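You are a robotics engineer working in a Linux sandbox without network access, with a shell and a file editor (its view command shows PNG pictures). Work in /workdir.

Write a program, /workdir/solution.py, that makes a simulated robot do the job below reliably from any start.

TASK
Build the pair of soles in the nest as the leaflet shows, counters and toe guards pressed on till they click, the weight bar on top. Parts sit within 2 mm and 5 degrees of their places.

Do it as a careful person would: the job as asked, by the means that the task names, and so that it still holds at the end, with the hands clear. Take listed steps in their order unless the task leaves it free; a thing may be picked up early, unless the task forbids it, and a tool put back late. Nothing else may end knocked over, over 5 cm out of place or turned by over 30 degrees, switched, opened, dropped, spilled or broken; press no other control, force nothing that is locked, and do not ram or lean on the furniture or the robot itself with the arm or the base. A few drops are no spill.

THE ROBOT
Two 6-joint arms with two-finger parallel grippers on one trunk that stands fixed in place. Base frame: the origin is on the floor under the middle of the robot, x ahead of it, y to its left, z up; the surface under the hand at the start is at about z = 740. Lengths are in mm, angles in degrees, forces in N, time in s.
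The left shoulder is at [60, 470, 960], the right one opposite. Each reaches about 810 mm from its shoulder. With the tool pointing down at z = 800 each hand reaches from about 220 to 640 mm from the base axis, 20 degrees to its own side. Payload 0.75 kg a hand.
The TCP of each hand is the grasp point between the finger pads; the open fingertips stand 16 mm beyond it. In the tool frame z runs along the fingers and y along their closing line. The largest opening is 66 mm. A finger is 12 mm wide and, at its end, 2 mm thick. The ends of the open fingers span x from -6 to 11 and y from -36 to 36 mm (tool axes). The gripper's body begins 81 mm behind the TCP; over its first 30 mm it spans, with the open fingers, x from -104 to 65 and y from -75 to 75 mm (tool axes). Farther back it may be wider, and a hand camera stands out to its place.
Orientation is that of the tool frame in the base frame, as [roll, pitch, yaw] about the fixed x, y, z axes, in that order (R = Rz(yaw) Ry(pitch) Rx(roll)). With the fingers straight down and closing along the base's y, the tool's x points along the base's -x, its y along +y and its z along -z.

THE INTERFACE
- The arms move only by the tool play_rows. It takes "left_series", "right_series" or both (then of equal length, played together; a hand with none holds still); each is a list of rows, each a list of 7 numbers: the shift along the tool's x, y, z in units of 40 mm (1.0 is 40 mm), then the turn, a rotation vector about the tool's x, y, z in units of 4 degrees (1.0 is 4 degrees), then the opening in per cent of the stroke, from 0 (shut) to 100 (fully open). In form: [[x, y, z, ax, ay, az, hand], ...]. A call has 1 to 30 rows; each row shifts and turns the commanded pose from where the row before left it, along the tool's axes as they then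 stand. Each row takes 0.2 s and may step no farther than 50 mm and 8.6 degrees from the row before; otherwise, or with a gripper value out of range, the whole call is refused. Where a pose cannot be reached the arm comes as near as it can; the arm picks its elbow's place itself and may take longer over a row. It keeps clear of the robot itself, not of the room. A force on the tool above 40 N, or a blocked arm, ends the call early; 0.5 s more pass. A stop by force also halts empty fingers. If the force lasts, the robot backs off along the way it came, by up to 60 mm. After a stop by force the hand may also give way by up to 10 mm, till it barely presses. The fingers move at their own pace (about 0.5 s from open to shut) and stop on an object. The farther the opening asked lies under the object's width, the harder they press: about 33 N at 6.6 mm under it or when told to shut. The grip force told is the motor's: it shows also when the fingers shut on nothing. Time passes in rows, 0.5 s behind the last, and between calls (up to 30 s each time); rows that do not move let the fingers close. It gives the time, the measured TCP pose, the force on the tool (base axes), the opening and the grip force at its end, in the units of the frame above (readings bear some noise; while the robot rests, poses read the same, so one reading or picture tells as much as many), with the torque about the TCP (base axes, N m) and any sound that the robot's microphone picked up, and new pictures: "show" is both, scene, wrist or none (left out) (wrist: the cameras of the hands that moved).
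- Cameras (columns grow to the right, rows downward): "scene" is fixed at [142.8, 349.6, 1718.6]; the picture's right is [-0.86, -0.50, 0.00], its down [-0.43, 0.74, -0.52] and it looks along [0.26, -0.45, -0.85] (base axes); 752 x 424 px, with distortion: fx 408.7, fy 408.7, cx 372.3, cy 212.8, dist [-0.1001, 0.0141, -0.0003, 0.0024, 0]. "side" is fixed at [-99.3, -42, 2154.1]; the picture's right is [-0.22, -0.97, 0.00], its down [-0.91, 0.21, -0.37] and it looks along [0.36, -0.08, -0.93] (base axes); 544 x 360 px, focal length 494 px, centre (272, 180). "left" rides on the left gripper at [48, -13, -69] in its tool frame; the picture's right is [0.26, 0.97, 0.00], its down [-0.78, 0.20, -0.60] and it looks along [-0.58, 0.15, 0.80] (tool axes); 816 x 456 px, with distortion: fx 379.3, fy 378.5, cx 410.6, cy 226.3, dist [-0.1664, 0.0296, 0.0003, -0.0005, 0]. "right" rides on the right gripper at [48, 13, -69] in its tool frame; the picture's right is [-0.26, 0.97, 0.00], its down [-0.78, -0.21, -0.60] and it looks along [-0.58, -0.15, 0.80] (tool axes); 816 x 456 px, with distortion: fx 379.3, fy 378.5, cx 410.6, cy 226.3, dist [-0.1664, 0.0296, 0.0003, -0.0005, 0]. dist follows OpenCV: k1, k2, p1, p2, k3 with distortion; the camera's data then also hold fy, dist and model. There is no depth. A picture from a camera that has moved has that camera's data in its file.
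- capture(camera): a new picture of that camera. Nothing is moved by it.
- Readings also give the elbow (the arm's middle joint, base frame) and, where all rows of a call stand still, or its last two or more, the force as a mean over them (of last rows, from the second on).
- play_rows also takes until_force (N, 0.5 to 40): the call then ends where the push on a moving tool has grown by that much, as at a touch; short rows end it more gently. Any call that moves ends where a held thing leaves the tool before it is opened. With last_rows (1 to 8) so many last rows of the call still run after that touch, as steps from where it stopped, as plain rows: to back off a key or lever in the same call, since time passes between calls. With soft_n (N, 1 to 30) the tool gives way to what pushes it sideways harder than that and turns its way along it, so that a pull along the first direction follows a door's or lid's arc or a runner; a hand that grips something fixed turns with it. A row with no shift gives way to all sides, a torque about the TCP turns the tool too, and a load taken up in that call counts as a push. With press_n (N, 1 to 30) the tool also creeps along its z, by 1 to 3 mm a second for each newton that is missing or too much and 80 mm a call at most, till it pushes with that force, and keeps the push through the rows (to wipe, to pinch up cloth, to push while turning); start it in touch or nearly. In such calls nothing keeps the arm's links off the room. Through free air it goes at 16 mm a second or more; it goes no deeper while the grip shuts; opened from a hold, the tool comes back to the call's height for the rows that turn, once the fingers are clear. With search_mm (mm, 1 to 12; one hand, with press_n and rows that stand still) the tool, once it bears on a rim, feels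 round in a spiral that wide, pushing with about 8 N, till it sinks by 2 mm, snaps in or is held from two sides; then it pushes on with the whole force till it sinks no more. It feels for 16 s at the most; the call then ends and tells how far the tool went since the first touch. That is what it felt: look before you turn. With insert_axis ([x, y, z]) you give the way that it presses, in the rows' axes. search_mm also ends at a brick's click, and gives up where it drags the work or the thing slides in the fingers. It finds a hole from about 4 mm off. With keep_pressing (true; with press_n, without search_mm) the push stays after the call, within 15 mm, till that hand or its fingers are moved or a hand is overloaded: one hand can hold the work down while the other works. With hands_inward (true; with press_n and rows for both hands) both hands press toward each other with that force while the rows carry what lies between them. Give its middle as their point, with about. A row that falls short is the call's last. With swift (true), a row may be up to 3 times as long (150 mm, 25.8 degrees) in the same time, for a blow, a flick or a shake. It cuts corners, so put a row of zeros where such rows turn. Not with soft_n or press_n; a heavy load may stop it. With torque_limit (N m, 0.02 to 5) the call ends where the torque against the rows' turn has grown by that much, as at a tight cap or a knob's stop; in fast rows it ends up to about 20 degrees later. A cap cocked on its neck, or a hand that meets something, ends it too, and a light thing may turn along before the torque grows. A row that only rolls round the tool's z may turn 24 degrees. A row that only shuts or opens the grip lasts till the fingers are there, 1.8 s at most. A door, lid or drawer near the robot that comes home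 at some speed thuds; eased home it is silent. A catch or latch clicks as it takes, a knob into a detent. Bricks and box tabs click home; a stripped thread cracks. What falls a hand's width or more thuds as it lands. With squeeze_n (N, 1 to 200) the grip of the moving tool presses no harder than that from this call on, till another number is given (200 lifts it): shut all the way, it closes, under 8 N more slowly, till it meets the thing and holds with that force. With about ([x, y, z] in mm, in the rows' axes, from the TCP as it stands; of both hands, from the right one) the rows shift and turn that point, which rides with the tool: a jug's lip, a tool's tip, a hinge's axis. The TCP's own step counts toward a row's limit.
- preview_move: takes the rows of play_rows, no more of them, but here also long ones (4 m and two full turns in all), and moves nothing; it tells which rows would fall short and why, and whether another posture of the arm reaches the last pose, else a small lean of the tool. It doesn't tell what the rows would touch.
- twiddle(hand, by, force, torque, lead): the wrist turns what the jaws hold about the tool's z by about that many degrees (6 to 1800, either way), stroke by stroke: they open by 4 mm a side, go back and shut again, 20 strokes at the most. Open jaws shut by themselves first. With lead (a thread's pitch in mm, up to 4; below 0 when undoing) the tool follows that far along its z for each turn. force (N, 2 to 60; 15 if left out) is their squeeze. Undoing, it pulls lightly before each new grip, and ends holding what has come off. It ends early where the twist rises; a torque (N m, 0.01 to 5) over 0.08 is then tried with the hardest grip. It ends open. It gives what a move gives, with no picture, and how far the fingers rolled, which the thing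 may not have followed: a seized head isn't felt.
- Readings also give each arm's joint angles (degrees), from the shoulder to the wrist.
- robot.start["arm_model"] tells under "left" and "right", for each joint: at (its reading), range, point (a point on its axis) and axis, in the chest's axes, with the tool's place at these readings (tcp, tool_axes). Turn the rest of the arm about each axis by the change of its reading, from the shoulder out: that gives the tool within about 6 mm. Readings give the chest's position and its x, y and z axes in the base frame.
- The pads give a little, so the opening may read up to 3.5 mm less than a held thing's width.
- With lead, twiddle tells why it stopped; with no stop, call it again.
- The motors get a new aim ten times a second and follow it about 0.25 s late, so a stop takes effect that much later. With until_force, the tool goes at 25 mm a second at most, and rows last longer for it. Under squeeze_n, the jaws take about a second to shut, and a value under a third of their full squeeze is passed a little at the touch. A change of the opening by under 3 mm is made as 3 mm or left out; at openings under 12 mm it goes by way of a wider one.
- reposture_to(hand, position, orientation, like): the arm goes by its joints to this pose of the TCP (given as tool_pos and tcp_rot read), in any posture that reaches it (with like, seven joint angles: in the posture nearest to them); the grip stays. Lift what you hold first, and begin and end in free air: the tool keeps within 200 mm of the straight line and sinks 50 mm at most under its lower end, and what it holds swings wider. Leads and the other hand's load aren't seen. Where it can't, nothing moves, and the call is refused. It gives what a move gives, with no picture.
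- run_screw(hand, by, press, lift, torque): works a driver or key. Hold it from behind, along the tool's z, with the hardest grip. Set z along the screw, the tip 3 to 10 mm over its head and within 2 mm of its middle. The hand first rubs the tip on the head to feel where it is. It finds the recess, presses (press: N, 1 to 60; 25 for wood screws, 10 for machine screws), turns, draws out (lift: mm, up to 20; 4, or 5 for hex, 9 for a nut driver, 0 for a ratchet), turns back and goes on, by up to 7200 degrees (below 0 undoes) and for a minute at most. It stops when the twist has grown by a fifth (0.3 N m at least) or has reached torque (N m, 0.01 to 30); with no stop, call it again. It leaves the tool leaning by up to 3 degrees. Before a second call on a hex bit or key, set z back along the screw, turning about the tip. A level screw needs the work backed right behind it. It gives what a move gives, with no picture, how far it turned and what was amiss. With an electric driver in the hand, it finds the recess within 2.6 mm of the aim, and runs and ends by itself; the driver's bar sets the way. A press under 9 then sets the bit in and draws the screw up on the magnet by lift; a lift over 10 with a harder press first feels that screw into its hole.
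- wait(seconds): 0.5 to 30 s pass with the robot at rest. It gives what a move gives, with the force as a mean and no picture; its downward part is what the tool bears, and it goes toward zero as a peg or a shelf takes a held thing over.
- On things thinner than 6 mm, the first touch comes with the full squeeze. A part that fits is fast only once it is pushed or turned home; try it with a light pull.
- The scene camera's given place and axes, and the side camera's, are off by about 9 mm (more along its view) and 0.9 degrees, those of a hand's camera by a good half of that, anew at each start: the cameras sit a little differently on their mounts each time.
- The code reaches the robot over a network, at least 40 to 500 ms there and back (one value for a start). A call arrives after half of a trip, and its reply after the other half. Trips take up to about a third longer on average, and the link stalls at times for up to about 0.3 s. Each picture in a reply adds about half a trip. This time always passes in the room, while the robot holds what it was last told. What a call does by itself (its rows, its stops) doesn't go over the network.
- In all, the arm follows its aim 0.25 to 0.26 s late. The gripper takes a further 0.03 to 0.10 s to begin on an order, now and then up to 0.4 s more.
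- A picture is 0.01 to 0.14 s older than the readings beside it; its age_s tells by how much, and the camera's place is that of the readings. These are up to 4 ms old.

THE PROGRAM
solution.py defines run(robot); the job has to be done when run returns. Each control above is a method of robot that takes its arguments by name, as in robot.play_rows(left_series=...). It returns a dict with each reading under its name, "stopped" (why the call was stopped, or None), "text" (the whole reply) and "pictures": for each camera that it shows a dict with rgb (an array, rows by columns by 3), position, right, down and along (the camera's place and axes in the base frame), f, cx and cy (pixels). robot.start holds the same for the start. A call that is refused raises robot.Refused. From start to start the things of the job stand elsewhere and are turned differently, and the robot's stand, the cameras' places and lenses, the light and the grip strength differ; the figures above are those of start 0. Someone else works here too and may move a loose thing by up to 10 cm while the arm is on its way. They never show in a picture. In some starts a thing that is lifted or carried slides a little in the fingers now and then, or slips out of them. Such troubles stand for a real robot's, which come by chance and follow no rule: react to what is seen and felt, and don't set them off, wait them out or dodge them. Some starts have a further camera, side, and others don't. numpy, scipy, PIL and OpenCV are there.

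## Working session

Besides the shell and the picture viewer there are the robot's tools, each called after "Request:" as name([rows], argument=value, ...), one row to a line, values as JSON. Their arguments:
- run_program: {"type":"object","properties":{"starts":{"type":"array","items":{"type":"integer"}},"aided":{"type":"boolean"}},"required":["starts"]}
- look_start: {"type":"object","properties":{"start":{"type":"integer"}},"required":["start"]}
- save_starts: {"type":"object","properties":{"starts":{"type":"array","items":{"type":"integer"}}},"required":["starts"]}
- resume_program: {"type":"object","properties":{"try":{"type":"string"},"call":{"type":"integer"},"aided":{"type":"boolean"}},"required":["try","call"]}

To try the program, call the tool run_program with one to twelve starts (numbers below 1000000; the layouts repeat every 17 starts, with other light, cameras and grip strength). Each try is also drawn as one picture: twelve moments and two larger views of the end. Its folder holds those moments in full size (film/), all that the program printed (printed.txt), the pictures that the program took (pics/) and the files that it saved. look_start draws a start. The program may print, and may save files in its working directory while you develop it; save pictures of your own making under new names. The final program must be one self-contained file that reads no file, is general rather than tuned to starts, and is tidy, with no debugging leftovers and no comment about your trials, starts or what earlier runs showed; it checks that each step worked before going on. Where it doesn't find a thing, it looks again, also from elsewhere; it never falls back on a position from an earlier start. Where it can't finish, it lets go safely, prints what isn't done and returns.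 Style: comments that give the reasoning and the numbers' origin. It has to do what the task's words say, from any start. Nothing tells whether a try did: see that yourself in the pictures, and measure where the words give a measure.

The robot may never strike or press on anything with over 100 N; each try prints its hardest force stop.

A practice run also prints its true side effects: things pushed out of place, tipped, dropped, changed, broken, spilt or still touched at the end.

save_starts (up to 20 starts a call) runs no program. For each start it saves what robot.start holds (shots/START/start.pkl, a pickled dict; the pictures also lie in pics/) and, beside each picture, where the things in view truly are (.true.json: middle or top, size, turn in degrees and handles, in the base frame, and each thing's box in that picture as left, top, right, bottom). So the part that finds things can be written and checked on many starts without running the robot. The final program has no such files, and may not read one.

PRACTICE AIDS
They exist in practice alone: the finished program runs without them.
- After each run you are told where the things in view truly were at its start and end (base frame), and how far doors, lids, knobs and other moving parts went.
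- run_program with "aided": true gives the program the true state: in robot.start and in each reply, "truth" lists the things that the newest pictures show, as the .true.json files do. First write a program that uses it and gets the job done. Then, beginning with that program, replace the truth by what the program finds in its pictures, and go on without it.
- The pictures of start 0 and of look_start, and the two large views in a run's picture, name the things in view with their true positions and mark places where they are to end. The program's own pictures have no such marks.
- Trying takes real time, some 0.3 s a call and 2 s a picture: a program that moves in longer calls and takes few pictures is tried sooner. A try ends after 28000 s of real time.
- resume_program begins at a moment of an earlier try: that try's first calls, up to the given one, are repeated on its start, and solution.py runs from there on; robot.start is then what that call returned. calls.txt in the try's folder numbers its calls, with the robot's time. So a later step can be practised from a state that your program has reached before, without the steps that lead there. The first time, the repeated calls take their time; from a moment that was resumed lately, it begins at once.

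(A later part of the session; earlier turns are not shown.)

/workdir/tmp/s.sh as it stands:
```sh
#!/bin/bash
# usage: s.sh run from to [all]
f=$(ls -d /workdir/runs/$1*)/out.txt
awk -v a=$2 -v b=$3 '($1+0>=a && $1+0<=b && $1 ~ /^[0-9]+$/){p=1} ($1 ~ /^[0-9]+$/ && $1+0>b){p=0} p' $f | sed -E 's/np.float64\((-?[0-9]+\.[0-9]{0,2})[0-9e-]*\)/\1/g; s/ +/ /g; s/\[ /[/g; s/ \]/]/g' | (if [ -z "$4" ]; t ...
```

```bash
cd /workdir && for s in 17 19 20 21 26 27 29 31; do echo "== $s"; awk '/ midsole (left|right) \[/{f=1} /shank left \[/{f=0} f' runs/025_start$s/out.txt | grep " down\|let go\|after\|RESULT\|SETBACK\|cost" | sed -E 's/ +/ /g' | cut -c1-130 | head -42; done
```

```text
== 17
 91 254 midsole left [361.36 124.19 739.99] cost inf None None
 105 286 midsole left [320.01 40.87 740. ] cost 0.57 right -10.0
 111 308 SETBACK it is not where it was
 111 308 midsole left [246.9 51.98 740.04] cost inf None None
 115 326 SETBACK no arm can take the left midsole
 115 326 midsole left [246.94 51.73 739.91] cost inf None None
 118 337 SETBACK no arm can take the left midsole
 118 337 midsole left [246.88 51.8 739.92] cost inf None None
 121 347 SETBACK no arm can take the left midsole
 121 347 midsole left [246.89 51.72 739.91] cost inf None None
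 124 358 SETBACK no arm can take the left midsole
 124 358 midsole left [246.92 51.72 739.92] cost inf None None
 127 369 SETBACK no arm can take the left midsole
 127 369 midsole left [246.89 51.78 739.92] cost inf None None
 130 381 SETBACK no arm can take the left midsole
 130 381 midsole left [246.82 51.83 739.97] cost inf None None
 133 392 SETBACK no arm can take the left midsole
 133 392 midsole left [246.83 51.76 739.95] cost inf None None
 136 402 SETBACK no arm can take the left midsole
== 19
 69 233 midsole left [356.96 221.59 740.05] cost 7.05 left -35.0
 87 264 down [1.51 3.39] 0.0
 87 264 let go [1.51 3.39] [-0.69 0.99 2.92 0.82 0.1 -0.2 ]
 92 281 after (569, 569) [0.47 0.29] [-0.08 0.45 0.1 0.03 0.12 0. ] [366.53 -53.83 752.14]
 92 281 RESULT midsole left True
 92 281 midsole right [ 322.69 -428.51 739.99] cost 0.75 right 10.0
 110 313 down [0.98 4.09] 2.0
 110 313 let go [0.98 4.09] [-0.58 -0.5 3.15 -0.45 0.52 0.16]
 114 324 after (546, 546) [0.76 4.58] [-0.57 -0.34 2.3 -0.12 1.36 0.11] [ 366.39 -155.89 754.27]
 114 324 RESULT midsole right False
 114 324 midsole right [ 366.39 -155.89 754.27] cost 0.0 right 0.0
 135 360 down [1.3 4.41] 0.1
 135 360 let go [1.3 4.41] [-1.19 -0.29 2.97 -0.42 0.83 0.11]
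 139 370 after (569, 569) [0.66 4.17] [-0.57 -0.27 2.04 -0.45 1.25 -0.01] [ 366.25 -156.73 754.13]
 139 370 RESULT midsole right False
 139 370 midsole right [ 366.25 -156.73 754.13] cost 0.25 right -10.0
 154 395 down [0.96 3.61] -0.4
 154 395 let go [0.96 3.61] [-0.46 -0.72 2.8 -0.19 0.47 -0.07]
 158 406 after (554, 554) [0.6 0.6] [-0.22 -0.18 0.29 -0.16 0.17 0.22] [ 366.36 -156.58 752.33]
 158 406 RESULT midsole right True
== 20
 96 278 midsole left [265.22 221.86 739.98] cost 7.24 left 0.0
 161 390 down [0.81 3.58] 0.0
 161 390 let go [0.81 3.58] [-0.6 0.25 2.48 0.25 -0.65 -0.16]
 166 407 after (585, 585) [0.75 0.17] [-0.2 -0.33 0.06 0.07 0.06 -0.23] [319.84 -55.53 752.12]
 166 407 RESULT midsole left True
 166 407 midsole right [ 288.14 -437.92 740.05] cost 0.75 right 10.0
 173 423 SETBACK stopped in row 4 (right hand): the held thing left the tool; the commanded pose is now the measured one
 177 433 midsole right [ 273.06 -438.06 739.94] cost 2.49 right 28.0
 193 461 down [0.38 2.94] 0.6
 193 461 let go [0.38 2.94] [ 0.07 -0.28 2.63 -0.31 0.13 -0.06]
 197 471 after (539, 540) [0.72 0.43] [-0.34 -0.34 0.24 0.12 0.1 -0.17] [ 319.73 -157.26 752.22]
 197 471 RESULT midsole right True
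== 21
 81 265 midsole left [258.43 309.91 740.04] cost 0.67 left -10.0
 110 318 down [1.6 2.2] -0.4
 110 318 let go [1.6 2.2] [-1.2 0.71 1.7 0.55 -0.17 0.18]
 114 328 after (566, 567) [0.85 0.09] [-0.49 0.56 0.01 0.04 0.04 0.08] [317.26 47.98 751.89]
 114 328 RESULT midsole left True
 114 328 midsole right [ 292.96 -324.55 740.04] cost 0.34 right -10.0
 136 371 down [0.49 3.28] -0.9
 136 371 let go [0.49 3.28] [-0.19 -0.42 2.88 -0.25 -0.21 -0.02]
 140 382 after (563, 563) [0.58 0.14] [-0.39 -0.23 -0.03 -0.22 -0.04 -0.11] [317.28 -54.79 751.95]
 140 382 RESULT midsole right True
== 26
 78 241 midsole left [264.29 166.54 740.04] cost inf None None
 95 274 midsole left [339.67 77.76 740. ] cost 1.58 right -20.0
 122 323 down [0.75 2.45] 0.7
 122 323 let go [0.75 2.45] [-0.55 -0.38 2.16 -0.3 0.12 0.07]
 126 333 after (582, 582) [0.6 0.33] [-0.38 -0.25 0.12 -0.13 0.11 0.12] [ 319.04 -106.67 752.19]
 126 333 RESULT midsole left True
 126 333 midsole right [ 353.42 -478.92 740.01] cost 0.45 right 0.0
 153 376 down [0.96 4.57] 2.8
 153 376 let go [0.96 4.57] [-0.58 -0.64 2.77 -0.43 1.05 0.08]
 157 387 after (532, 532) [1.26 5.1 ] [-1.08 0.02 2.55 -0.34 1.51 0.21] [ 319.41 -207.17 754.52]
 157 387 RESULT midsole right False
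 157 387 midsole right [ 319.41 -207.17 754.52] cost 0.0 right 0.0
 175 416 down [1.39 4.79] 1.0
 175 416 let go [1.39 4.79] [-1.13 -0.54 2.33 -0.78 1.41 0.15]
 179 426 after (570, 570) [1.1 4.9] [-0.98 -0.09 2.43 -0.57 1.44 0.17] [ 319. -207.87 754.46]
 179 426 RESULT midsole right False
 179 426 midsole right [ 319. -207.87 754.46] cost 1.0 right -20.0
 198 457 down [1.59 5.66] 1.8
 225 497 SETBACK it does not go in
 230 505 midsole right [ 321.58 -380.61 740. ] cost 1.65 right 20.0
 251 542 down [0.94 4.13] 3.1
 251 542 let go [0.94 4.13] [-0.6 -0.66 2.29 -0.44 1.07 -0.02]
 255 552 after (540, 540) [0.86 4.4 ] [-0.49 -0.48 2.13 0.42 1.33 -0.12] [ 319.67 -207.88 754.15]
 255 552 RESULT midsole right False
 255 552 midsole right [ 319.67 -207.88 754.15] cost 2.0 right 0.0
 268 575 down [0.7 3.34] 1.9
 268 575 let go [0.7 3.34] [-0.16 -0.56 3.09 0.15 0.13 0.07]
 272 584 after (530, 530) [0.37 0.44] [ 0.06 -0.21 0.21 -0.35 0.06 0.09] [ 319.77 -207.73 752.17]
 272 584 RESULT midsole right True
== 27
 86 248 midsole left [354.83 172.38 739.99] cost 12.79 left -28.0
 99 275 midsole left [321.32 80.34 740. ] cost 1.3 right -20.0
 124 319 down [1.14 3.62] 2.2
 124 319 let go [1.14 3.62] [-0.42 -0.57 3.3 -0.1 0.18 -0.28]
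 128 329 after (569, 569) [0.45 0.45] [-0.19 -0.01 0.16 -0.11 0.16 0.23] [ 316.7 -103.44 752.34]
 128 329 RESULT midsole left True
 128 329 midsole right [ 292.7 -477.38 740.07] cost 0.76 right 10.0
 161 380 down [1.22 4.57] 1.7
 161 380 let go [1.22 4.57] [-0.05 -0.92 2.36 -0.46 1.29 0.19]
 165 391 after (541, 541) [1.18 5.18] [-1.01 -0.23 2.54 0.21 1.57 0.2 ] [ 316.28 -204.69 754.71]
 165 391 RESULT midsole right False
 165 391 midsole right [ 316.28 -204.69 754.71] cost 0.0 right 0.0
 190 432 down [1.16 4.54] 1.0
 190 432 let go [1.16 4.54] [-1.03 -0.49 2.81 -0.38 1.01 0.02]
 194 443 after (562, 562) [0.81 4.42] [-0.65 0.05 2.2 -0.18 1.32 0.18] [ 316.52 -204.72 754.38]
 194 443 RESULT midsole right False
 194 443 midsole right [ 316.52 -204.72 754.38] cost 0.25 right -10.0
 220 484 SETBACK the hand does not settle
 229 500 midsole right [ 321.51 -378.77 740. ] cost 2.18 right -20.0
 247 537 down [1.78 4.65] -0.9
 247 537 let go [1.78 4.65] [-1.5 -0.58 2.12 -0.36 1.5 0.21]
 251 548 after (571, 571) [0.5 0.13] [-0.42 0.01 -0.05 -0.26 0.06 -0.13] [ 316.3 -204. 752.15]
 251 548 RESULT midsole right True
== 29
 85 280 midsole left [356.7 369.62 740.17] cost 0.0 left 0.0
 106 324 down [1.07 4.02] 1.0
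 106 324 let go [1.07 4.02] [-0.76 0.29 3.43 0.38 0.31 0.24]
 110 336 after (524, 524) [0.95 0.22] [-0.76 0.48 0.02 0.35 0.01 0.05] [367.2 98.1 751.85]
 110 336 RESULT midsole left True
 110 336 midsole right [ 353.47 -281.69 740.05] cost 1.85 right 0.0
 128 380 down [1.18 2.26] -0.9
 128 380 let go [1.18 2.26] [-1.01 -0.35 1.52 -0.95 0.27 0.12]
 132 392 after (563, 563) [0.94 0.47] [-0.42 0.04 0.13 -0.52 -0.03 0.45] [367.83 -3.27 751.99]
 132 392 RESULT midsole right True
== 31
 131 439 midsole left [290.77 121.22 740.02] cost inf None None
 143 468 midsole left [340.03 0.54 740. ] cost 0.25 right -10.0
 156 496 down [1.15 3.99] 2.2
 156 496 let go [1.15 3.99] [-0.68 -0.51 3.48 -0.33 -0.25 -0.23]
 160 506 after (555, 555) [0.57 0.21] [-0.47 -0.27 0.05 0.01 0.09 0.03] [ 319.12 -156.45 751.9 ]
 160 506 RESULT midsole left True
 160 506 midsole right [ 308.06 -522. 739.8 ] cost 0.77 right 10.0
 180 540 down [1.5 4.54] -0.1
 180 540 let go [1.5 4.54] [-0.94 -1.04 2.94 -0.6 0.9 0.09]
 184 551 after (547, 547) [1.1 4.81] [-0.88 0. 2.43 -0.24 1.42 0.26] [ 318.38 -257.43 754.78]
 184 551 RESULT midsole right False
 184 551 midsole right [ 318.38 -257.43 754.78] cost 0.0 right 0.0
 256 660 SETBACK it does not go in
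 261 670 midsole right [340.52 -20.27 740. ] cost 1.97 right -10.0
 312 752 SETBACK it does not go in
 318 763 midsole right [339.9 -17.71 740. ] cost 2.01 right 0.0
 390 876 SETBACK it does not go in
 395 885 midsole right [320.18 -18.82 740. ] cost 3.07 right -35.0
 423 937 SETBACK the hand does not settle
 428 946 midsole right [320.97 -19.31 740. ] cost 4.0 right 0.0
 473 1021 SETBACK it does not go in
 478 1030 midsole right [320.43 -19.46 740. ] cost 4.25 right 10.0
 552 1140 SETBACK it does not go in
 557 1150 midsole right [319.21 -19.75 740. ] cost 5.07 right -35.0
 565 1167 SETBACK the arm fell short
 570 1176 midsole right [320.12 -21.67 740. ] cost 5.06 right -20.0
 644 1300 SETBACK the hand bears on something
 650 1313 midsole right [300.11 -22.71 740. ] cost 6.34 right -10.0
 701 1404 SETBACK it does not go in
```

```bash
cd /workdir && bash tmp/s.sh 025_start26 179 226 all | cut -c1-150; bash tmp/s.sh 025_start27 194 221 all | cut -c1-150
```

```text
 179 426 after (570, 570) [1.1 4.9] [-0.98 -0.09 2.43 -0.57 1.44 0.17] [319. -207.87 754.46]
 179 426 RESULT midsole right False
 179 426 midsole right [319. -207.87 754.46] cost 1.0 right -20.0
 180 431 view (142, 142) [-0.03 -0.03 -0.1 0.15 -0.01 -0.05] [318.96 -207.9 754.36]
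 181 434 view (174, 174) [-0.15 0.1 -0.05 0.1 -0.02 0.01] [318.81 -207.8 754.31]
 181 434 servo [-1.33 -0.47] 1.43 -0.59
 183 437 grip 41.8 41.8 12.0 [-0.88 -0.09 -0.07] -0.4
 185 440 held (147, 160) [0.8 0.68 1.67 1.65 -4.81 0.66] 41.8 [0.02 0.07 -0. 0.02 0.01 -0.01]
 185 440 servo [2.16 2.42] 4.15 6.19
 186 443 servo [2.02 1.16] 2.39 -2.36
 187 445 servo [2.83 1.97] 3.48 -0.24
 188 446 servo [-1.41 -0.45] 1.78 -1.85
 189 448 servo [0.36 0.4] 0.87 -0.48
 190 449 servo [-1.53 -0.28] 1.67 -1.41
 191 450 servo [0.4 0.37] 0.66 -0.02
 192 452 servo [-1.6 -0.88] 1.87 -1.37
 193 453 servo [-0.32 -0.14] 0.35 -0.5
 194 453 held (96, 112) [-0.01 0.02 0.01 0.06 0.1 0.05] 41.8 [-0.04 -0.06 0.15 -0.03 0.01 -0.02]
 194 453 servo [-0.18 -0.28] 0.46 -0.48
 195 455 dip 2.65 2.0
 196 456 dip 1.84 2.0
 197 457 dip 0.04 1.8
 198 457 held (88, 98) [0. 0.02 -0.15 -0.69 0.93 0.35] 41.5 [-0.17 0.15 -0. 0.01 -0.02 0.02]
 198 457 down [1.59 5.66] 1.8
 199 460 held (105, 113) [0.02 0.02 0.04 -0.02 -0.11 0.11] 41.5 [-0. 0.04 0.02 -0.03 0.04 -0.02]
 199 460 servo [3.51 3.32] 4.88 11.42
 200 462 servo [-0.96 0.2] 1.11 0.28
 201 463 servo [0.95 0.68] 1.18 1.03
 202 465 servo [-0.31 0.23] 0.43 0.42
 203 465 held (102, 113) [-0.01 0.01 -0.01 -0.01 0.02 0.03] 41.5 [-0.07 -0.17 0.13 0.04 -0.01 -0.]
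 203 465 servo [-0.3 -0.18] 0.45 0.37
 204 466 dip 3.96 3.9
 205 468 dip 3.96 9.8
 206 469 dip 1.34 9.0
 207 471 held (85, 110) [-0.11 0.54 1.62 1.3 -0.22 0.57] 41.8 [0.05 -0.09 -0.07 0.03 -0.02 0.03]
 207 471 servo [5.97 4.56] 8.31 12.43
 208 473 servo [1.88 1.93] 2.88 -1.48
 209 475 servo [-0.26 -0.22] 0.45 -2.06
 210 477 servo [1.43 0.85] 1.68 -2.0
 211 479 servo [-0.63 0.46] 0.93 -0.82
 212 480 servo [0.19 -0.21] 0.49 -0.67
 213 480 held (96, 109) [0.34 -0.26 0.35 -0.26 -0.08 -0.22] 41.8 [-0.05 0.01 0.12 -0.02 -0. -0.01]
 213 480 servo [0.01 0.14] 0.16 -0.68
 214 482 dip 2.61 0.5
 215 483 dip 2.21 2.6
 216 484 dip 1.61 3.2
 217 486 dip 1.31 4.0
 218 488 held (88, 106) [0.17 -0.03 0.21 -0.92 0.29 0.28] 41.8 [0.05 -0.07 -0.06 -0.01 0.02 -0.01]
 218 488 servo [6. 3.64] 7.59 14.37
 219 490 servo [0.09 -0.08] 0.19 0.32
 220 490 held (89, 106) [-0.03 0. -0.02 -0.12 -0.02 0.04] 41.8 [-0.05 0.05 0.12 -0. 0.01 0.01]
 220 490 servo [0.17 0.04] 0.25 0.2
 221 492 dip 1.8 3.3
 222 493 dip 1.4 3.7
 223 494 dip 1.29 4.3
 224 495 dip 1.19 5.1
 225 497 dip 1.09 6.3
 225 497 SETBACK it does not go in
 194 443 after (562, 562) [0.81 4.42] [-0.65 0.05 2.2 -0.18 1.32 0.18] [316.52 -204.72 754.38]
 194 443 RESULT midsole right False
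 194 443 midsole right [316.52 -204.72 754.38] cost 0.25 right -10.0
 195 447 view (213, 213) [0.06 0.05 -0.08 0.23 0.01 0.01] [316.57 -204.66 754.3]
 196 449 view (236, 236) [-0.04 -0.04 -0.08 0.05 -0.06 -0.02] [316.53 -204.71 754.22]
 196 449 servo [-1.34 0.24] 1.42 0.45
 198 453 grip 41.6 41.8 12.8 [0.93 -0.25 0.81] 1.2
 200 456 held (135, 136) [1.34 0.38 0.21 1.29 -8.1 0.16] 41.4 [-0. 0.03 -0.25 0. -0.01 0.02]
 200 456 servo [-1.55 -0.25] 2.61 -1.57
 201 458 servo [0.31 0.32] 1.2 -1.06
 202 459 servo [-0.72 0.55] 1.73 -1.57
 203 461 servo [-0.24 0.35] 1.47 -1.53
 204 462 servo [0.5 0.34] 1.37 -1.36
 205 464 servo [-1.06 -0.95] 2.19 -1.61
 206 465 servo [-0.38 -0.93] 1.63 -1.64
 207 466 servo [2.13 1.11] 3.07 -1.48
 208 468 servo [-2.02 0.82] 2.95 -1.68
 209 469 servo [0.27 -0.74] 1.14 -1.22
 210 470 servo [-0.4 -0.87] 1.49 -1.48
 211 472 servo [1.15 1.43] 2.28 -1.22
 212 473 servo [-0.48 0.29] 1.32 -1.67
 213 475 servo [-0.08 0.2] 0.94 -1.53
 214 476 servo [0.27 -0.5] 1.33 -1.32
 215 478 servo [-0.78 0.03] 1.67 -1.47
 216 479 servo [0.13 -0.47] 1.08 -1.71
 217 480 servo [-0.28 -0.15] 1.16 -1.84
 218 482 servo [0.6 -0.43] 1.66 -1.67
 219 483 servo [-0.13 0.47] 1.09 -1.5
 220 484 SETBACK the hand does not settle
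```

```bash
cd /workdir && for s in 19 26 27 29 20; do echo "== $s"; awk '/toe guard left \[/{f=1} /insole left \[/{f=0} f' runs/025_start$s/out.txt | grep " down\|let go\|after\|RESULT\|SETBACK\|cost\|press\|##\|held" | sed -E 's/ +/ /g' | awk '/ held /{h=$0;next} / down /{print h} {print}' | cut -c1-125 | head -75; done
```

```text
== 19
 339 816 toe guard left [ 591.28 -142.42 739.88] cost 30.55 right 10.0
 348 839 toe guard left [279.51 59.3 740. ] cost 2.21 right -20.0
 371 883 held (38, 40) [-0.02 -0.01 0.33 0.26 0.16 0.07] 3.8 [-0.48 0.07 0.11 0.04 0.2 0.01]
 371 883 down [0.57 4.09] 1.5
 377 891 press 10 [1.8, 3.2, 12.3] [464.76 -63.25 786.15] False
 378 893 press 15 [4.4, 8.4, 15.5] [464.68 -63.57 785.95] False
 ## heard: snap
 379 894 press 20 [8.1, 12.8, 19.0] [464.32 -63.73 785.74] True
 380 896 let go [2.55 1.49] [ 0.6 -2.28 0.86 -1.1 -0.77 0.47]
 384 906 after (140, 172) [0.94 0.65] [-0.18 0.73 -0.38 -0.93 1.94 -0.42] [446.74 -56.12 757.5 ]
 384 906 RESULT toe guard left True
 384 906 toe guard right [ 631.42 -356.47 740.1 ] cost 1.85 right 20.0
 399 941 held (31, 41) [-0.14 -0.02 -0.14 0.46 -0.31 -1.18] 3.5 [-0.2 -0.19 -1.23 -0. 0.4 -0.1 ]
 399 941 down [2.07 1.39] 2.2
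 ## heard: snap
 405 949 press 10 [6.5, 6.7, 12.9] [ 463.76 -164.03 784.7 ] True
 406 951 let go [1.84 0.42] [ 1.68 -0.44 -0.09 -0.23 -1.47 0.14]
 410 961 after (147, 176) [1.53 0.45] [-0.52 0.13 -0.35 0.69 1.54 1.59] [ 447.12 -156.08 757.61]
 410 961 RESULT toe guard right True
 410 961 heel counter left [730.68 162.05 739.95] cost inf None None
 428 1006 heel counter left [238.2 79.81 740. ] cost 1.47 right -10.0
 452 1056 held (36, 36) [ 0.15 0.02 -0.09 -0.01 -0.21 0.1 ] 3.5 [-0.1 0.09 0.52 -0.19 0.19 0.4 ]
 452 1056 down [0.53 1.42] 0.5
 ## heard: snap
 458 1064 press 10 [1.6, 3.5, 13.6] [270.21 -65.04 793.79] True
 459 1066 let go [0.34 0.43] [ 0.1 0.05 0.33 0.04 0.19 -0.43]
 463 1076 after (148, 175) [ 1.31 -0.17] [ 0.51 0.11 -0.27 0.21 0.03 -1.54] [297.07 -54.69 757.52]
 463 1076 RESULT heel counter left True
 463 1076 heel counter right [ 539.49 -336.76 739.92] cost 0.03 right 0.0
 479 1106 held (48, 48) [ 0.33 -0.13 0.03 0.01 -0.96 -0.39] 3.5 [-0.49 0.14 -0.27 -0.07 0.11 0.13]
 479 1106 down [1.12 0.3 ] 4.7
 480 1108 press 10 [1.9, 4.3, 9.1] [ 270.84 -143.89 791.3 ] False
 481 1109 press 15 [1.9, 3.1, 12.7] [ 270.66 -144.19 791.21] False
 482 1111 press 20 [-1.0, 1.0, 14.6] [ 270.46 -144.4 791.12] False
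 483 1112 press 25 [2.8, 6.5, 23.1] [ 270.55 -144.39 790.91] False
 484 1114 press 30 [5.4, 11.3, 26.0] [ 270.44 -144.49 790.81] False
 485 1115 press 35 [2.8, 6.5, 28.2] [ 270.24 -144.58 790.71] False
 492 1126 held (43, 47) [ 0.07 0.18 -0.16 0.19 -0.16 0.06] 3.5 [-0.56 -0.01 -0.45 -0.02 0.01 0.15]
 492 1126 down [0.43 0.56] 0.4
 494 1129 press 10 [-0.7, 3.3, 8.4] [ 270.05 -145.23 791.75] False
 495 1130 press 15 [-0.7, 0.9, 9.3] [ 269.97 -145.34 791.46] False
 496 1132 press 20 [0.5, 4.6, 16.1] [ 269.67 -145.14 790.95] False
 497 1133 press 25 [0.7, 4.5, 19.3] [ 269.57 -145.24 790.85] False
 498 1135 press 30 [4.7, 10.1, 26.0] [ 269.48 -145.24 790.76] False
 499 1136 press 35 [1.5, 6.8, 30.2] [ 269.38 -145.44 790.66] False
 508 1150 held (46, 46) [-0.02 0.08 -0.03 0. -0.39 0.1 ] 3.5 [-0.5 -0.52 -0.1 -0.23 0.14 0.06]
 508 1150 down [0.57 1. ] 1.7
 509 1152 press 10 [4.1, 8.9, 7.9] [ 269.34 -145.42 791.45] False
 510 1153 press 15 [0.7, 2.5, 9.6] [ 269.14 -145.62 791.35] False
 511 1155 press 20 [0.5, 1.8, 11.9] [ 268.94 -145.82 790.96] False
 512 1156 press 25 [2.0, 3.8, 18.0] [ 268.84 -145.62 790.56] False
 513 1158 press 30 [4.9, 11.2, 21.3] [ 268.74 -145.72 790.54] False
 514 1159 press 35 [1.2, 4.5, 21.6] [ 268.55 -145.92 790.45] False
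 523 1172 held (48, 48) [ 0.04 -0.13 -0.14 -0.28 -0.42 0.26] 3.5 [ 0.5 -0.69 0.08 0.01 -0.04 -0.08]
 523 1172 down [1.55 2.25] 1.1
 525 1176 press 10 [2.1, 3.6, 10.2] [ 269.28 -144.65 791.52] False
 ## heard: snap
 526 1177 press 15 [0.1, 1.1, 9.3] [ 269.67 -144.54 790.71] True
 527 1178 let go [ 0.82 -1.83] [ 0.17 0.51 -2.01 -0.04 -0.36 0.55]
 531 1188 after (129, 171) [ 0.83 -0.07] [-0.16 0.2 -0.2 0.11 0.22 0.82] [ 296.91 -156.41 757.77]
 531 1188 RESULT heel counter right True
== 26
 480 1046 toe guard left [ 528.83 -131.74 740. ] cost 1.88 right -20.0
 496 1074 held (43, 44) [ 0.05 -0.06 0.29 0.17 -0.17 0.1 ] 3.6 [ 1.13 0.08 -0.59 -0.02 0.09 0.07]
 496 1074 down [1.49 2.31] 1.6
 502 1081 press 10 [4.6, 7.6, 12.3] [ 417.55 -114.31 787.65] False
 503 1083 press 15 [4.1, 5.9, 15.9] [ 417.13 -114.92 787.19] False
 ## heard: snap
 504 1084 press 20 [8.3, 12.1, 18.7] [ 416.97 -114.92 787.11] True
 505 1085 let go [1.39 0.57] [ 0.8 -0.81 -0.08 -0.99 -1.12 0.41]
 509 1096 after (147, 171) [0.6 0.52] [-0.04 -0.16 -0.64 -1.06 2.12 -0.92] [ 399.25 -106.04 757.23]
 509 1096 RESULT toe guard left True
 509 1096 toe guard right [ 538.6 -255.15 740.1 ] cost 1.6 right 0.0
 528 1132 held (27, 27) [-0.19 -0.04 0. 0.07 0.23 -0.25] 3.4 [-0. 0.15 -0. 0.09 0.06 -0.01]
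 528 1132 down [1.2 2.7] 2.0
 534 1140 press 10 [-0.1, -1.1, 15.1] [ 418.38 -206.06 784.59] False
 535 1141 press 15 [4.1, 2.4, 18.8] [ 418.27 -206.17 784.49] False
 ## heard: snap
 536 1143 press 20 [4.8, 3.5, 25.7] [ 418.76 -206.15 784.08] True
 537 1144 let go [1.41 0.12] [ 0.85 0.55 -0.03 0.28 -0.13 -0.6 ]
 541 1154 after (153, 174) [0.45 0.38] [-0.19 0.37 -0.5 -0.48 1.87 -0.08] [ 399.26 -206.97 757.43]
 541 1154 RESULT toe guard right True
 541 1154 heel counter left [475.3 71.54 740.02] cost 19.28 left 10.0
 555 1189 heel counter left [279.82 18.7 740. ] cost 1.25 right 0.0
 574 1228 held (36, 49) [ 0.09 0.01 0.04 -0.03 -0.16 0.15] 3.4 [ 0.03 -0.53 0.07 -0.04 0.01 -0.13]
 574 1228 down [0.95 1.63] 1.2
 576 1232 press 10 [1.2, 4.0, 10.3] [ 236.92 -132.47 791.12] False
 577 1233 press 15 [1.8, 4.1, 16.8] [ 237. -132.67 790.91] False
 578 1234 press 20 [2.2, 7.2, 18.8] [ 237.31 -132.85 790.82] False
 579 1236 press 25 [4.0, 11.9, 23.0] [ 237.42 -133.15 790.82] False
 580 1237 press 30 [1.8, 4.8, 25.8] [ 237.2 -133.54 790.42] False
 581 1239 press 35 [2.0, 10.2, 31.0] [ 237.43 -133.81 790.24] False
 590 1251 held (35, 48) [-0.14 0.08 0.25 0.18 0.22 -0.56] 3.4 [ 0.33 -0.87 0.47 0.03 -0.14 -0.22]
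 590 1251 down [1.09 0.85] 1.9
 ## heard: snap
 591 1253 press 10 [0.4, -2.2, 9.0] [ 237.65 -131.35 790.44] True
 592 1254 let go [ 2.65 -0.01] [ 1.02 1.92 -0.2 0.3 -0.18 -0.89]
 596 1264 after (162, 174) [ 1.78 -0.1 ] [-0.09 -0.25 -0.16 0.07 0.08 -2.19] [ 249.76 -106.44 757.71]
 596 1264 RESULT heel counter left True
 596 1264 heel counter right [ 515.09 -369.4 740. ] cost 1.42 right 0.0
 620 1304 held (40, 50) [-0.11 -0.13 -0.15 -0.07 -0.2 0.24] 3.4 [ 0.07 0.11 -0.54 -0.13 0.03 0.11]
 620 1304 down [0.77 1.2 ] 1.0
 ## heard: snap
 625 1310 press 10 [1.4, 1.9, 18.9] [ 232.33 -184.18 791.89] True
 626 1312 let go [ 0.79 -1.03] [ 0.31 0.65 -1.13 0.07 -0.13 0.16]
 630 1322 after (129, 168) [ 0.27 -0.27] [ 0.09 0.25 -0.35 -0.15 -0.03 0.01] [ 249.79 -206.75 757.58]
 630 1322 RESULT heel counter right True
== 27
 427 944 toe guard left [529.39 -17.68 740.28] cost 11.85 right -20.0
 453 990 held (44, 44) [-0.1 0.05 0.15 0.04 0.31 0.32] 3.6 [ 0.65 -0.01 0.47 -0.04 -0.09 -0.03]
 453 990 down [0.93 2.75] 0.9
 ## heard: snap
 458 996 press 10 [-2.1, -9.8, 11.8] [ 415.23 -107.79 787.25] True
 459 998 let go [0.71 1.98] [0.44 0.31 1.29 0.61 0.96 0.36]
 463 1007 after (146, 169) [0.87 0.53] [ 0.06 0.4 -0.25 0.41 1.66 1.21] [ 396.81 -103.49 757.7 ]
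 463 1007 RESULT toe guard left True
 463 1007 toe guard right [ 530.46 -229.43 740.15] cost 0.66 right -10.0
 478 1033 held (20, 20) [ 0.04 0.05 -0.13 -0.03 -0.08 0.06] 3.4 [-0.18 -0.1 0.07 0.03 -0.01 -0.01]
 478 1033 down [2.5 2.8] 0.3
 484 1041 press 10 [0.5, 1.6, 15.4] [ 415.52 -197.08 785.67] False
 485 1042 press 15 [2.9, 2.8, 17.0] [ 415.22 -197.4 785.27] False
 ## heard: snap
 486 1044 press 20 [1.4, 3.6, 21.1] [ 415.13 -197.43 784.76] True
 487 1045 let go [ 2.31 -0.27] [ 0.9 -1.33 -0.56 -0.53 -0.51 1.09]
 491 1055 after (156, 173) [2.74 0.73] [-0.79 0.47 0.44 0.26 0.54 3.08] [ 396.74 -202.7 758.49]
 491 1055 RESULT toe guard right True
 491 1055 heel counter left [595.58 177.74 740.1 ] cost inf None None
 502 1085 heel counter left [237.36 19.27 740. ] cost 1.56 right 0.0
 521 1124 held (34, 47) [ 0.12 -0.04 0.1 0.16 -0.46 -0.69] 3.4 [ 0.14 -0.25 0.01 0.08 -0.01 -0.01]
 521 1124 down [1.43 2.17] 0.4
 ## heard: snap
 527 1132 press 10 [1.0, 1.4, 18.0] [ 234.38 -127.96 790.45] True
 528 1133 let go [2.15 0.49] [ 1.2 0.89 0.23 0.24 -0.63 -1.26]
 532 1143 after (154, 176) [0.74 0.05] [ 0.25 -0.04 -0.04 0.01 0.18 -0.89] [ 247.81 -102.43 757.85]
 532 1143 RESULT heel counter left True
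 532 1143 heel counter right [ 583.73 -463.36 740.08] cost 2.29 right 10.0
 550 1176 held (35, 41) [ 0.08 -0.02 -0.08 0.03 -0.05 0.09] 3.4 [ 0.03 -0.16 0.16 -0.1 0.12 0.03]
 550 1176 down [1.09 0.98] 2.3
 ## heard: snap
 553 1180 press 10 [-1.5, 1.4, 12.3] [ 235.54 -179.15 792.49] True
 554 1182 let go [ 1.19 -0.1 ] [ 0.46 0.97 -0.52 0.14 -0.67 -0.23]
 558 1191 after (147, 173) [ 1.29 -0.04] [-0.44 0.65 -0.14 0.03 0.2 -0.94] [ 247.2 -204.81 757.84]
 558 1191 RESULT heel counter right True
== 29
 295 795 toe guard left [578.53 140.39 739.95] cost 4.2 left -20.0
 311 831 held (38, 41) [-0.05 0.05 0.15 0.07 -0.12 -0.09] 3.4 [ 0.09 -0.18 0.05 -0.03 0. 0.04]
 311 831 down [0.78 1.71] 0.0
 317 841 press 10 [0.4, -0.9, 11.4] [460.03 112.66 785.75] False
 318 843 press 15 [3.6, -4.6, 12.8] [459.68 113.19 785.36] False
 ## heard: snap
 319 844 press 20 [10.1, -9.6, 18.6] [459.31 113.28 785.28] True
 320 846 let go [0.28 0.78] [ 0.21 -0.18 0.62 0.26 -0.35 0.01]
 324 858 after (147, 183) [0.88 0.79] [-0.15 -0.38 -0.49 0.69 2.68 0.78] [447.36 97.03 757.18]
 324 858 RESULT toe guard left True
 324 858 toe guard right [578.58 43.11 739.99] cost 7.27 left -35.0
 337 886 held (32, 32) [ 0.04 -0.24 -0.15 -0.16 0.12 0.09] 3.6 [-0.49 -0.08 0.21 0.02 0.04 -0.03]
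 337 886 down [0.61 1.59] 1.5
 342 895 press 10 [4.3, -4.1, 11.6] [462.38 14.94 788.48] False
 343 896 press 15 [12.4, -12.7, 15.4] [462.2 15.35 788.29] False
 344 898 press 20 [9.9, -12.9, 18.4] [462. 16.05 788.16] False
 345 900 press 25 [14.6, -16.6, 22.2] [461.61 16.93 787.47] False
 346 902 press 30 [13.0, -15.0, 24.1] [460.96 18.4 787.01] False
 ## stopped stopped in row 4 (left hand): the force on the tool passed its limit at 43 N (the readings are from after the sto
 347 904 SETBACK stopped in row 4 (left hand): the force on the tool passed its limit at 43 N (the readings are from after th
 355 921 toe guard right [442.03 221.55 740. ] cost 4.0 left 28.0
 377 976 held (36, 40) [-0.33 -0.12 0.22 -0.25 0.86 -0.02] 3.9 [-0.42 1.07 0.03 -0.42 0.33 0.3 ]
 377 976 down [1.18 2.91] 0.1
 379 980 press 10 [8.8, -10.5, 7.8] [461.56 19.72 785.07] False
 380 982 press 15 [8.4, -10.7, 10.0] [461.04 20.68 784.47] False
 381 984 press 20 [18.1, -20.1, 13.5] [460.74 21.36 784.67] False
 382 986 press 25 [22.1, -22.9, 17.7] [460.93 22.47 784.43] False
 383 987 press 30 [17.1, -19.6, 22.2] [460.76 23.33 784.36] False
 ## stopped stopped in row 2 (left hand): the force on the tool passed its limit at 41 N (the readings are from after the sto
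 384 989 SETBACK stopped in row 2 (left hand): the force on the tool passed its limit at 41 N (the readings are from after th
 391 1009 toe guard right [441.03 218.54 740. ] cost 5.03 left -35.0
 409 1052 held (29, 29) [-0.02 0.12 0.17 -0.08 -0.06 -0.09] 3.9 [ 0.31 -0.23 0.2 0.12 -0.02 -0.09]
 409 1052 down [2.12 3.83] 0.8
 415 1062 press 10 [6.2, -9.8, 9.0] [466.09 8.66 786.55] False
 416 1064 press 15 [16.1, -19.8, 13.0] [465.83 9.35 786.38] False
 ## heard: snap
 417 1066 press 20 [15.3, -20.5, 17.5] [465.58 9.61 786.37] True
 418 1067 let go [1.92 1.28] [ 0.98 0.91 0.18 1.41 -2.25 -0.93]
 422 1079 after (151, 163) [0.87 0.01] [-0.12 -0.5 -0.09 0.13 0.09 0.7 ] [448.38 -2.28 757.72]
 422 1079 RESULT toe guard right True
 422 1079 heel counter left [516.41 249.9 739.93] cost 0.23 left 0.0
 439 1118 held (50, 50) [ 0.14 0.12 -0.03 -0.02 -0.26 0.14] 3.5 [-0.01 0.36 -0.17 0.15 0.05 -0.07]
 439 1118 down [0.54 1.04] 1.0
 ## heard: snap
 443 1125 press 10 [3.4, -5.7, 16.5] [271.68 85.55 792.05] True
 444 1127 let go [1.72 0.34] [ 1.48 -0.83 -0.03 -0.09 -0.61 -0.04]
 448 1138 after (159, 181) [0.71 0.1 ] [ 0.4 0.02 -0.03 0.15 -0.23 0.55] [298.89 98.01 757.59]
 448 1138 RESULT heel counter left True
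 448 1138 heel counter right [ 558.12 -210.13 739.81] cost 1.63 right 0.0
 471 1190 held (37, 46) [-0.14 -0.13 0.08 -0.04 -0.06 -0.08] 3.9 [ 0.13 -0.08 -0.08 -0.01 0.07 0.07]
 471 1190 down [0.8 2.69] 2.1
 ## heard: snap
 477 1199 press 10 [-0.7, -2.2, 12.0] [278.8 19.1 792.41] True
 478 1201 let go [0.64 0.22] [-0.19 -0.56 0.1 -0.16 -0.21 -0.13]
 482 1212 after (148, 178) [0.39 0.15] [ 0.22 0.09 -0.02 0.31 -0.05 -0.29] [298.28 -2.69 757.74]
 482 1212 RESULT heel counter right True
== 20
 367 842 toe guard left [493.29 79.42 740.11] cost 6.21 left -35.0
 382 873 held (27, 28) [-0.13 -0.03 -0.19 0.15 0.03 -0.11] 3.6 [-0.1 0.08 -0.07 -0.01 0.03 -0.02]
 382 873 down [0.68 1.26] 1.7
 387 880 press 10 [5.8, -9.9, 8.3] [416.13 -47.97 786.04] False
 388 881 press 15 [13.0, -20.3, 10.6] [415.8 -47. 786.04] False
 ## heard: snap
 ## stopped stopped in row 4 (left hand): the force on the tool passed its limit at 40 N (the readings are from after the sto
 389 882 SETBACK stopped in row 4 (left hand): the force on the tool passed its limit at 40 N (the readings are from after th
 396 896 toe guard left [402.84 59.69 740. ] cost 3.83 left 28.0
 418 948 held (39, 44) [ 0.18 0.03 0.21 -0.02 -0.19 0. ] 3.6 [-0.08 -0.13 -0.07 0.02 -0.02 -0.07]
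 418 948 down [2.7 6.26] -0.3
 441 988 held (34, 43) [-0.12 -0.07 -0.13 0.19 0.09 0.02] 3.6 [ 0.13 -0.15 -0.08 0.02 -0.02 -0.01]
 441 988 down [ 0.8 -0.23] -2.5
 442 990 press 10 [-5.2, 2.3, 4.3] [418.52 -49.66 787.18] False
 443 992 press 15 [6.2, -16.3, 9.8] [417.6 -49.58 786.78] False
 444 993 press 20 [10.3, -23.4, 13.5] [416.88 -49.6 786.79] False
 ## stopped stopped in row 3 (left hand): the force on the tool passed its limit at 40 N (the readings are from after the sto
 445 994 SETBACK stopped in row 3 (left hand): the force on the tool passed its limit at 40 N (the readings are from after th
 453 1015 toe guard left [490.11 19.61 740. ] cost 6.07 left -28.0
 458 1039 SETBACK it is not where it was
 458 1039 toe guard left [477.68 21.64 761.63] cost 5.96 left -35.0
 475 1069 held (20, 20) [-0.02 -0.12 -0.09 0.19 0.12 0.2 ] 3.6 [-0.07 -0.03 0.53 -0.13 0.06 0.08]
 475 1069 down [1.92 0.4 ] 0.7
 476 1071 press 10 [2.9, -5.8, 3.4] [416.59 -47.65 787.5 ] False
 477 1072 press 15 [8.2, -14.1, 9.6] [416.58 -47.35 787.3 ] False
 478 1074 press 20 [4.5, -10.4, 12.7] [416.65 -46.78 787.3 ] False
 ## stopped stopped in row 4 (left hand): the force on the tool passed its limit at 40 N (the readings are from after the sto
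 479 1075 SETBACK stopped in row 4 (left hand): the force on the tool passed its limit at 40 N (the readings are from after t
 486 1089 toe guard left [404.5 62.74 740. ] cost 5.56 left -28.0
 490 1102 SETBACK it is not where it was
 490 1102 toe guard left [401.66 61.8 762.46] cost 5.67 left 28.0
 505 1138 held (34, 39) [-0.6 -0.39 0.13 -0.45 1.17 -0.56] 3.2 [-0.08 -0.04 0.32 0.05 0.05 -0.06]
 505 1138 down [4.06 2.34] -1.2
 510 1145 press 10 [11.5, -15.5, 10.8] [414.46 -41.97 786.56] False
 511 1147 press 15 [13.2, -19.7, 12.0] [414.34 -41.38 786.36] False
 ## stopped stopped in row 4 (left hand): the force on the tool passed its limit at 40 N (the readings are from after the sto
 512 1148 SETBACK stopped in row 4 (left hand): the force on the tool passed its limit at 40 N (the readings are from after t
 625 1534 SETBACK it is nowhere to be seen
 677 1713 SETBACK it is nowhere to be seen
 729 1894 SETBACK it is nowhere to be seen
```

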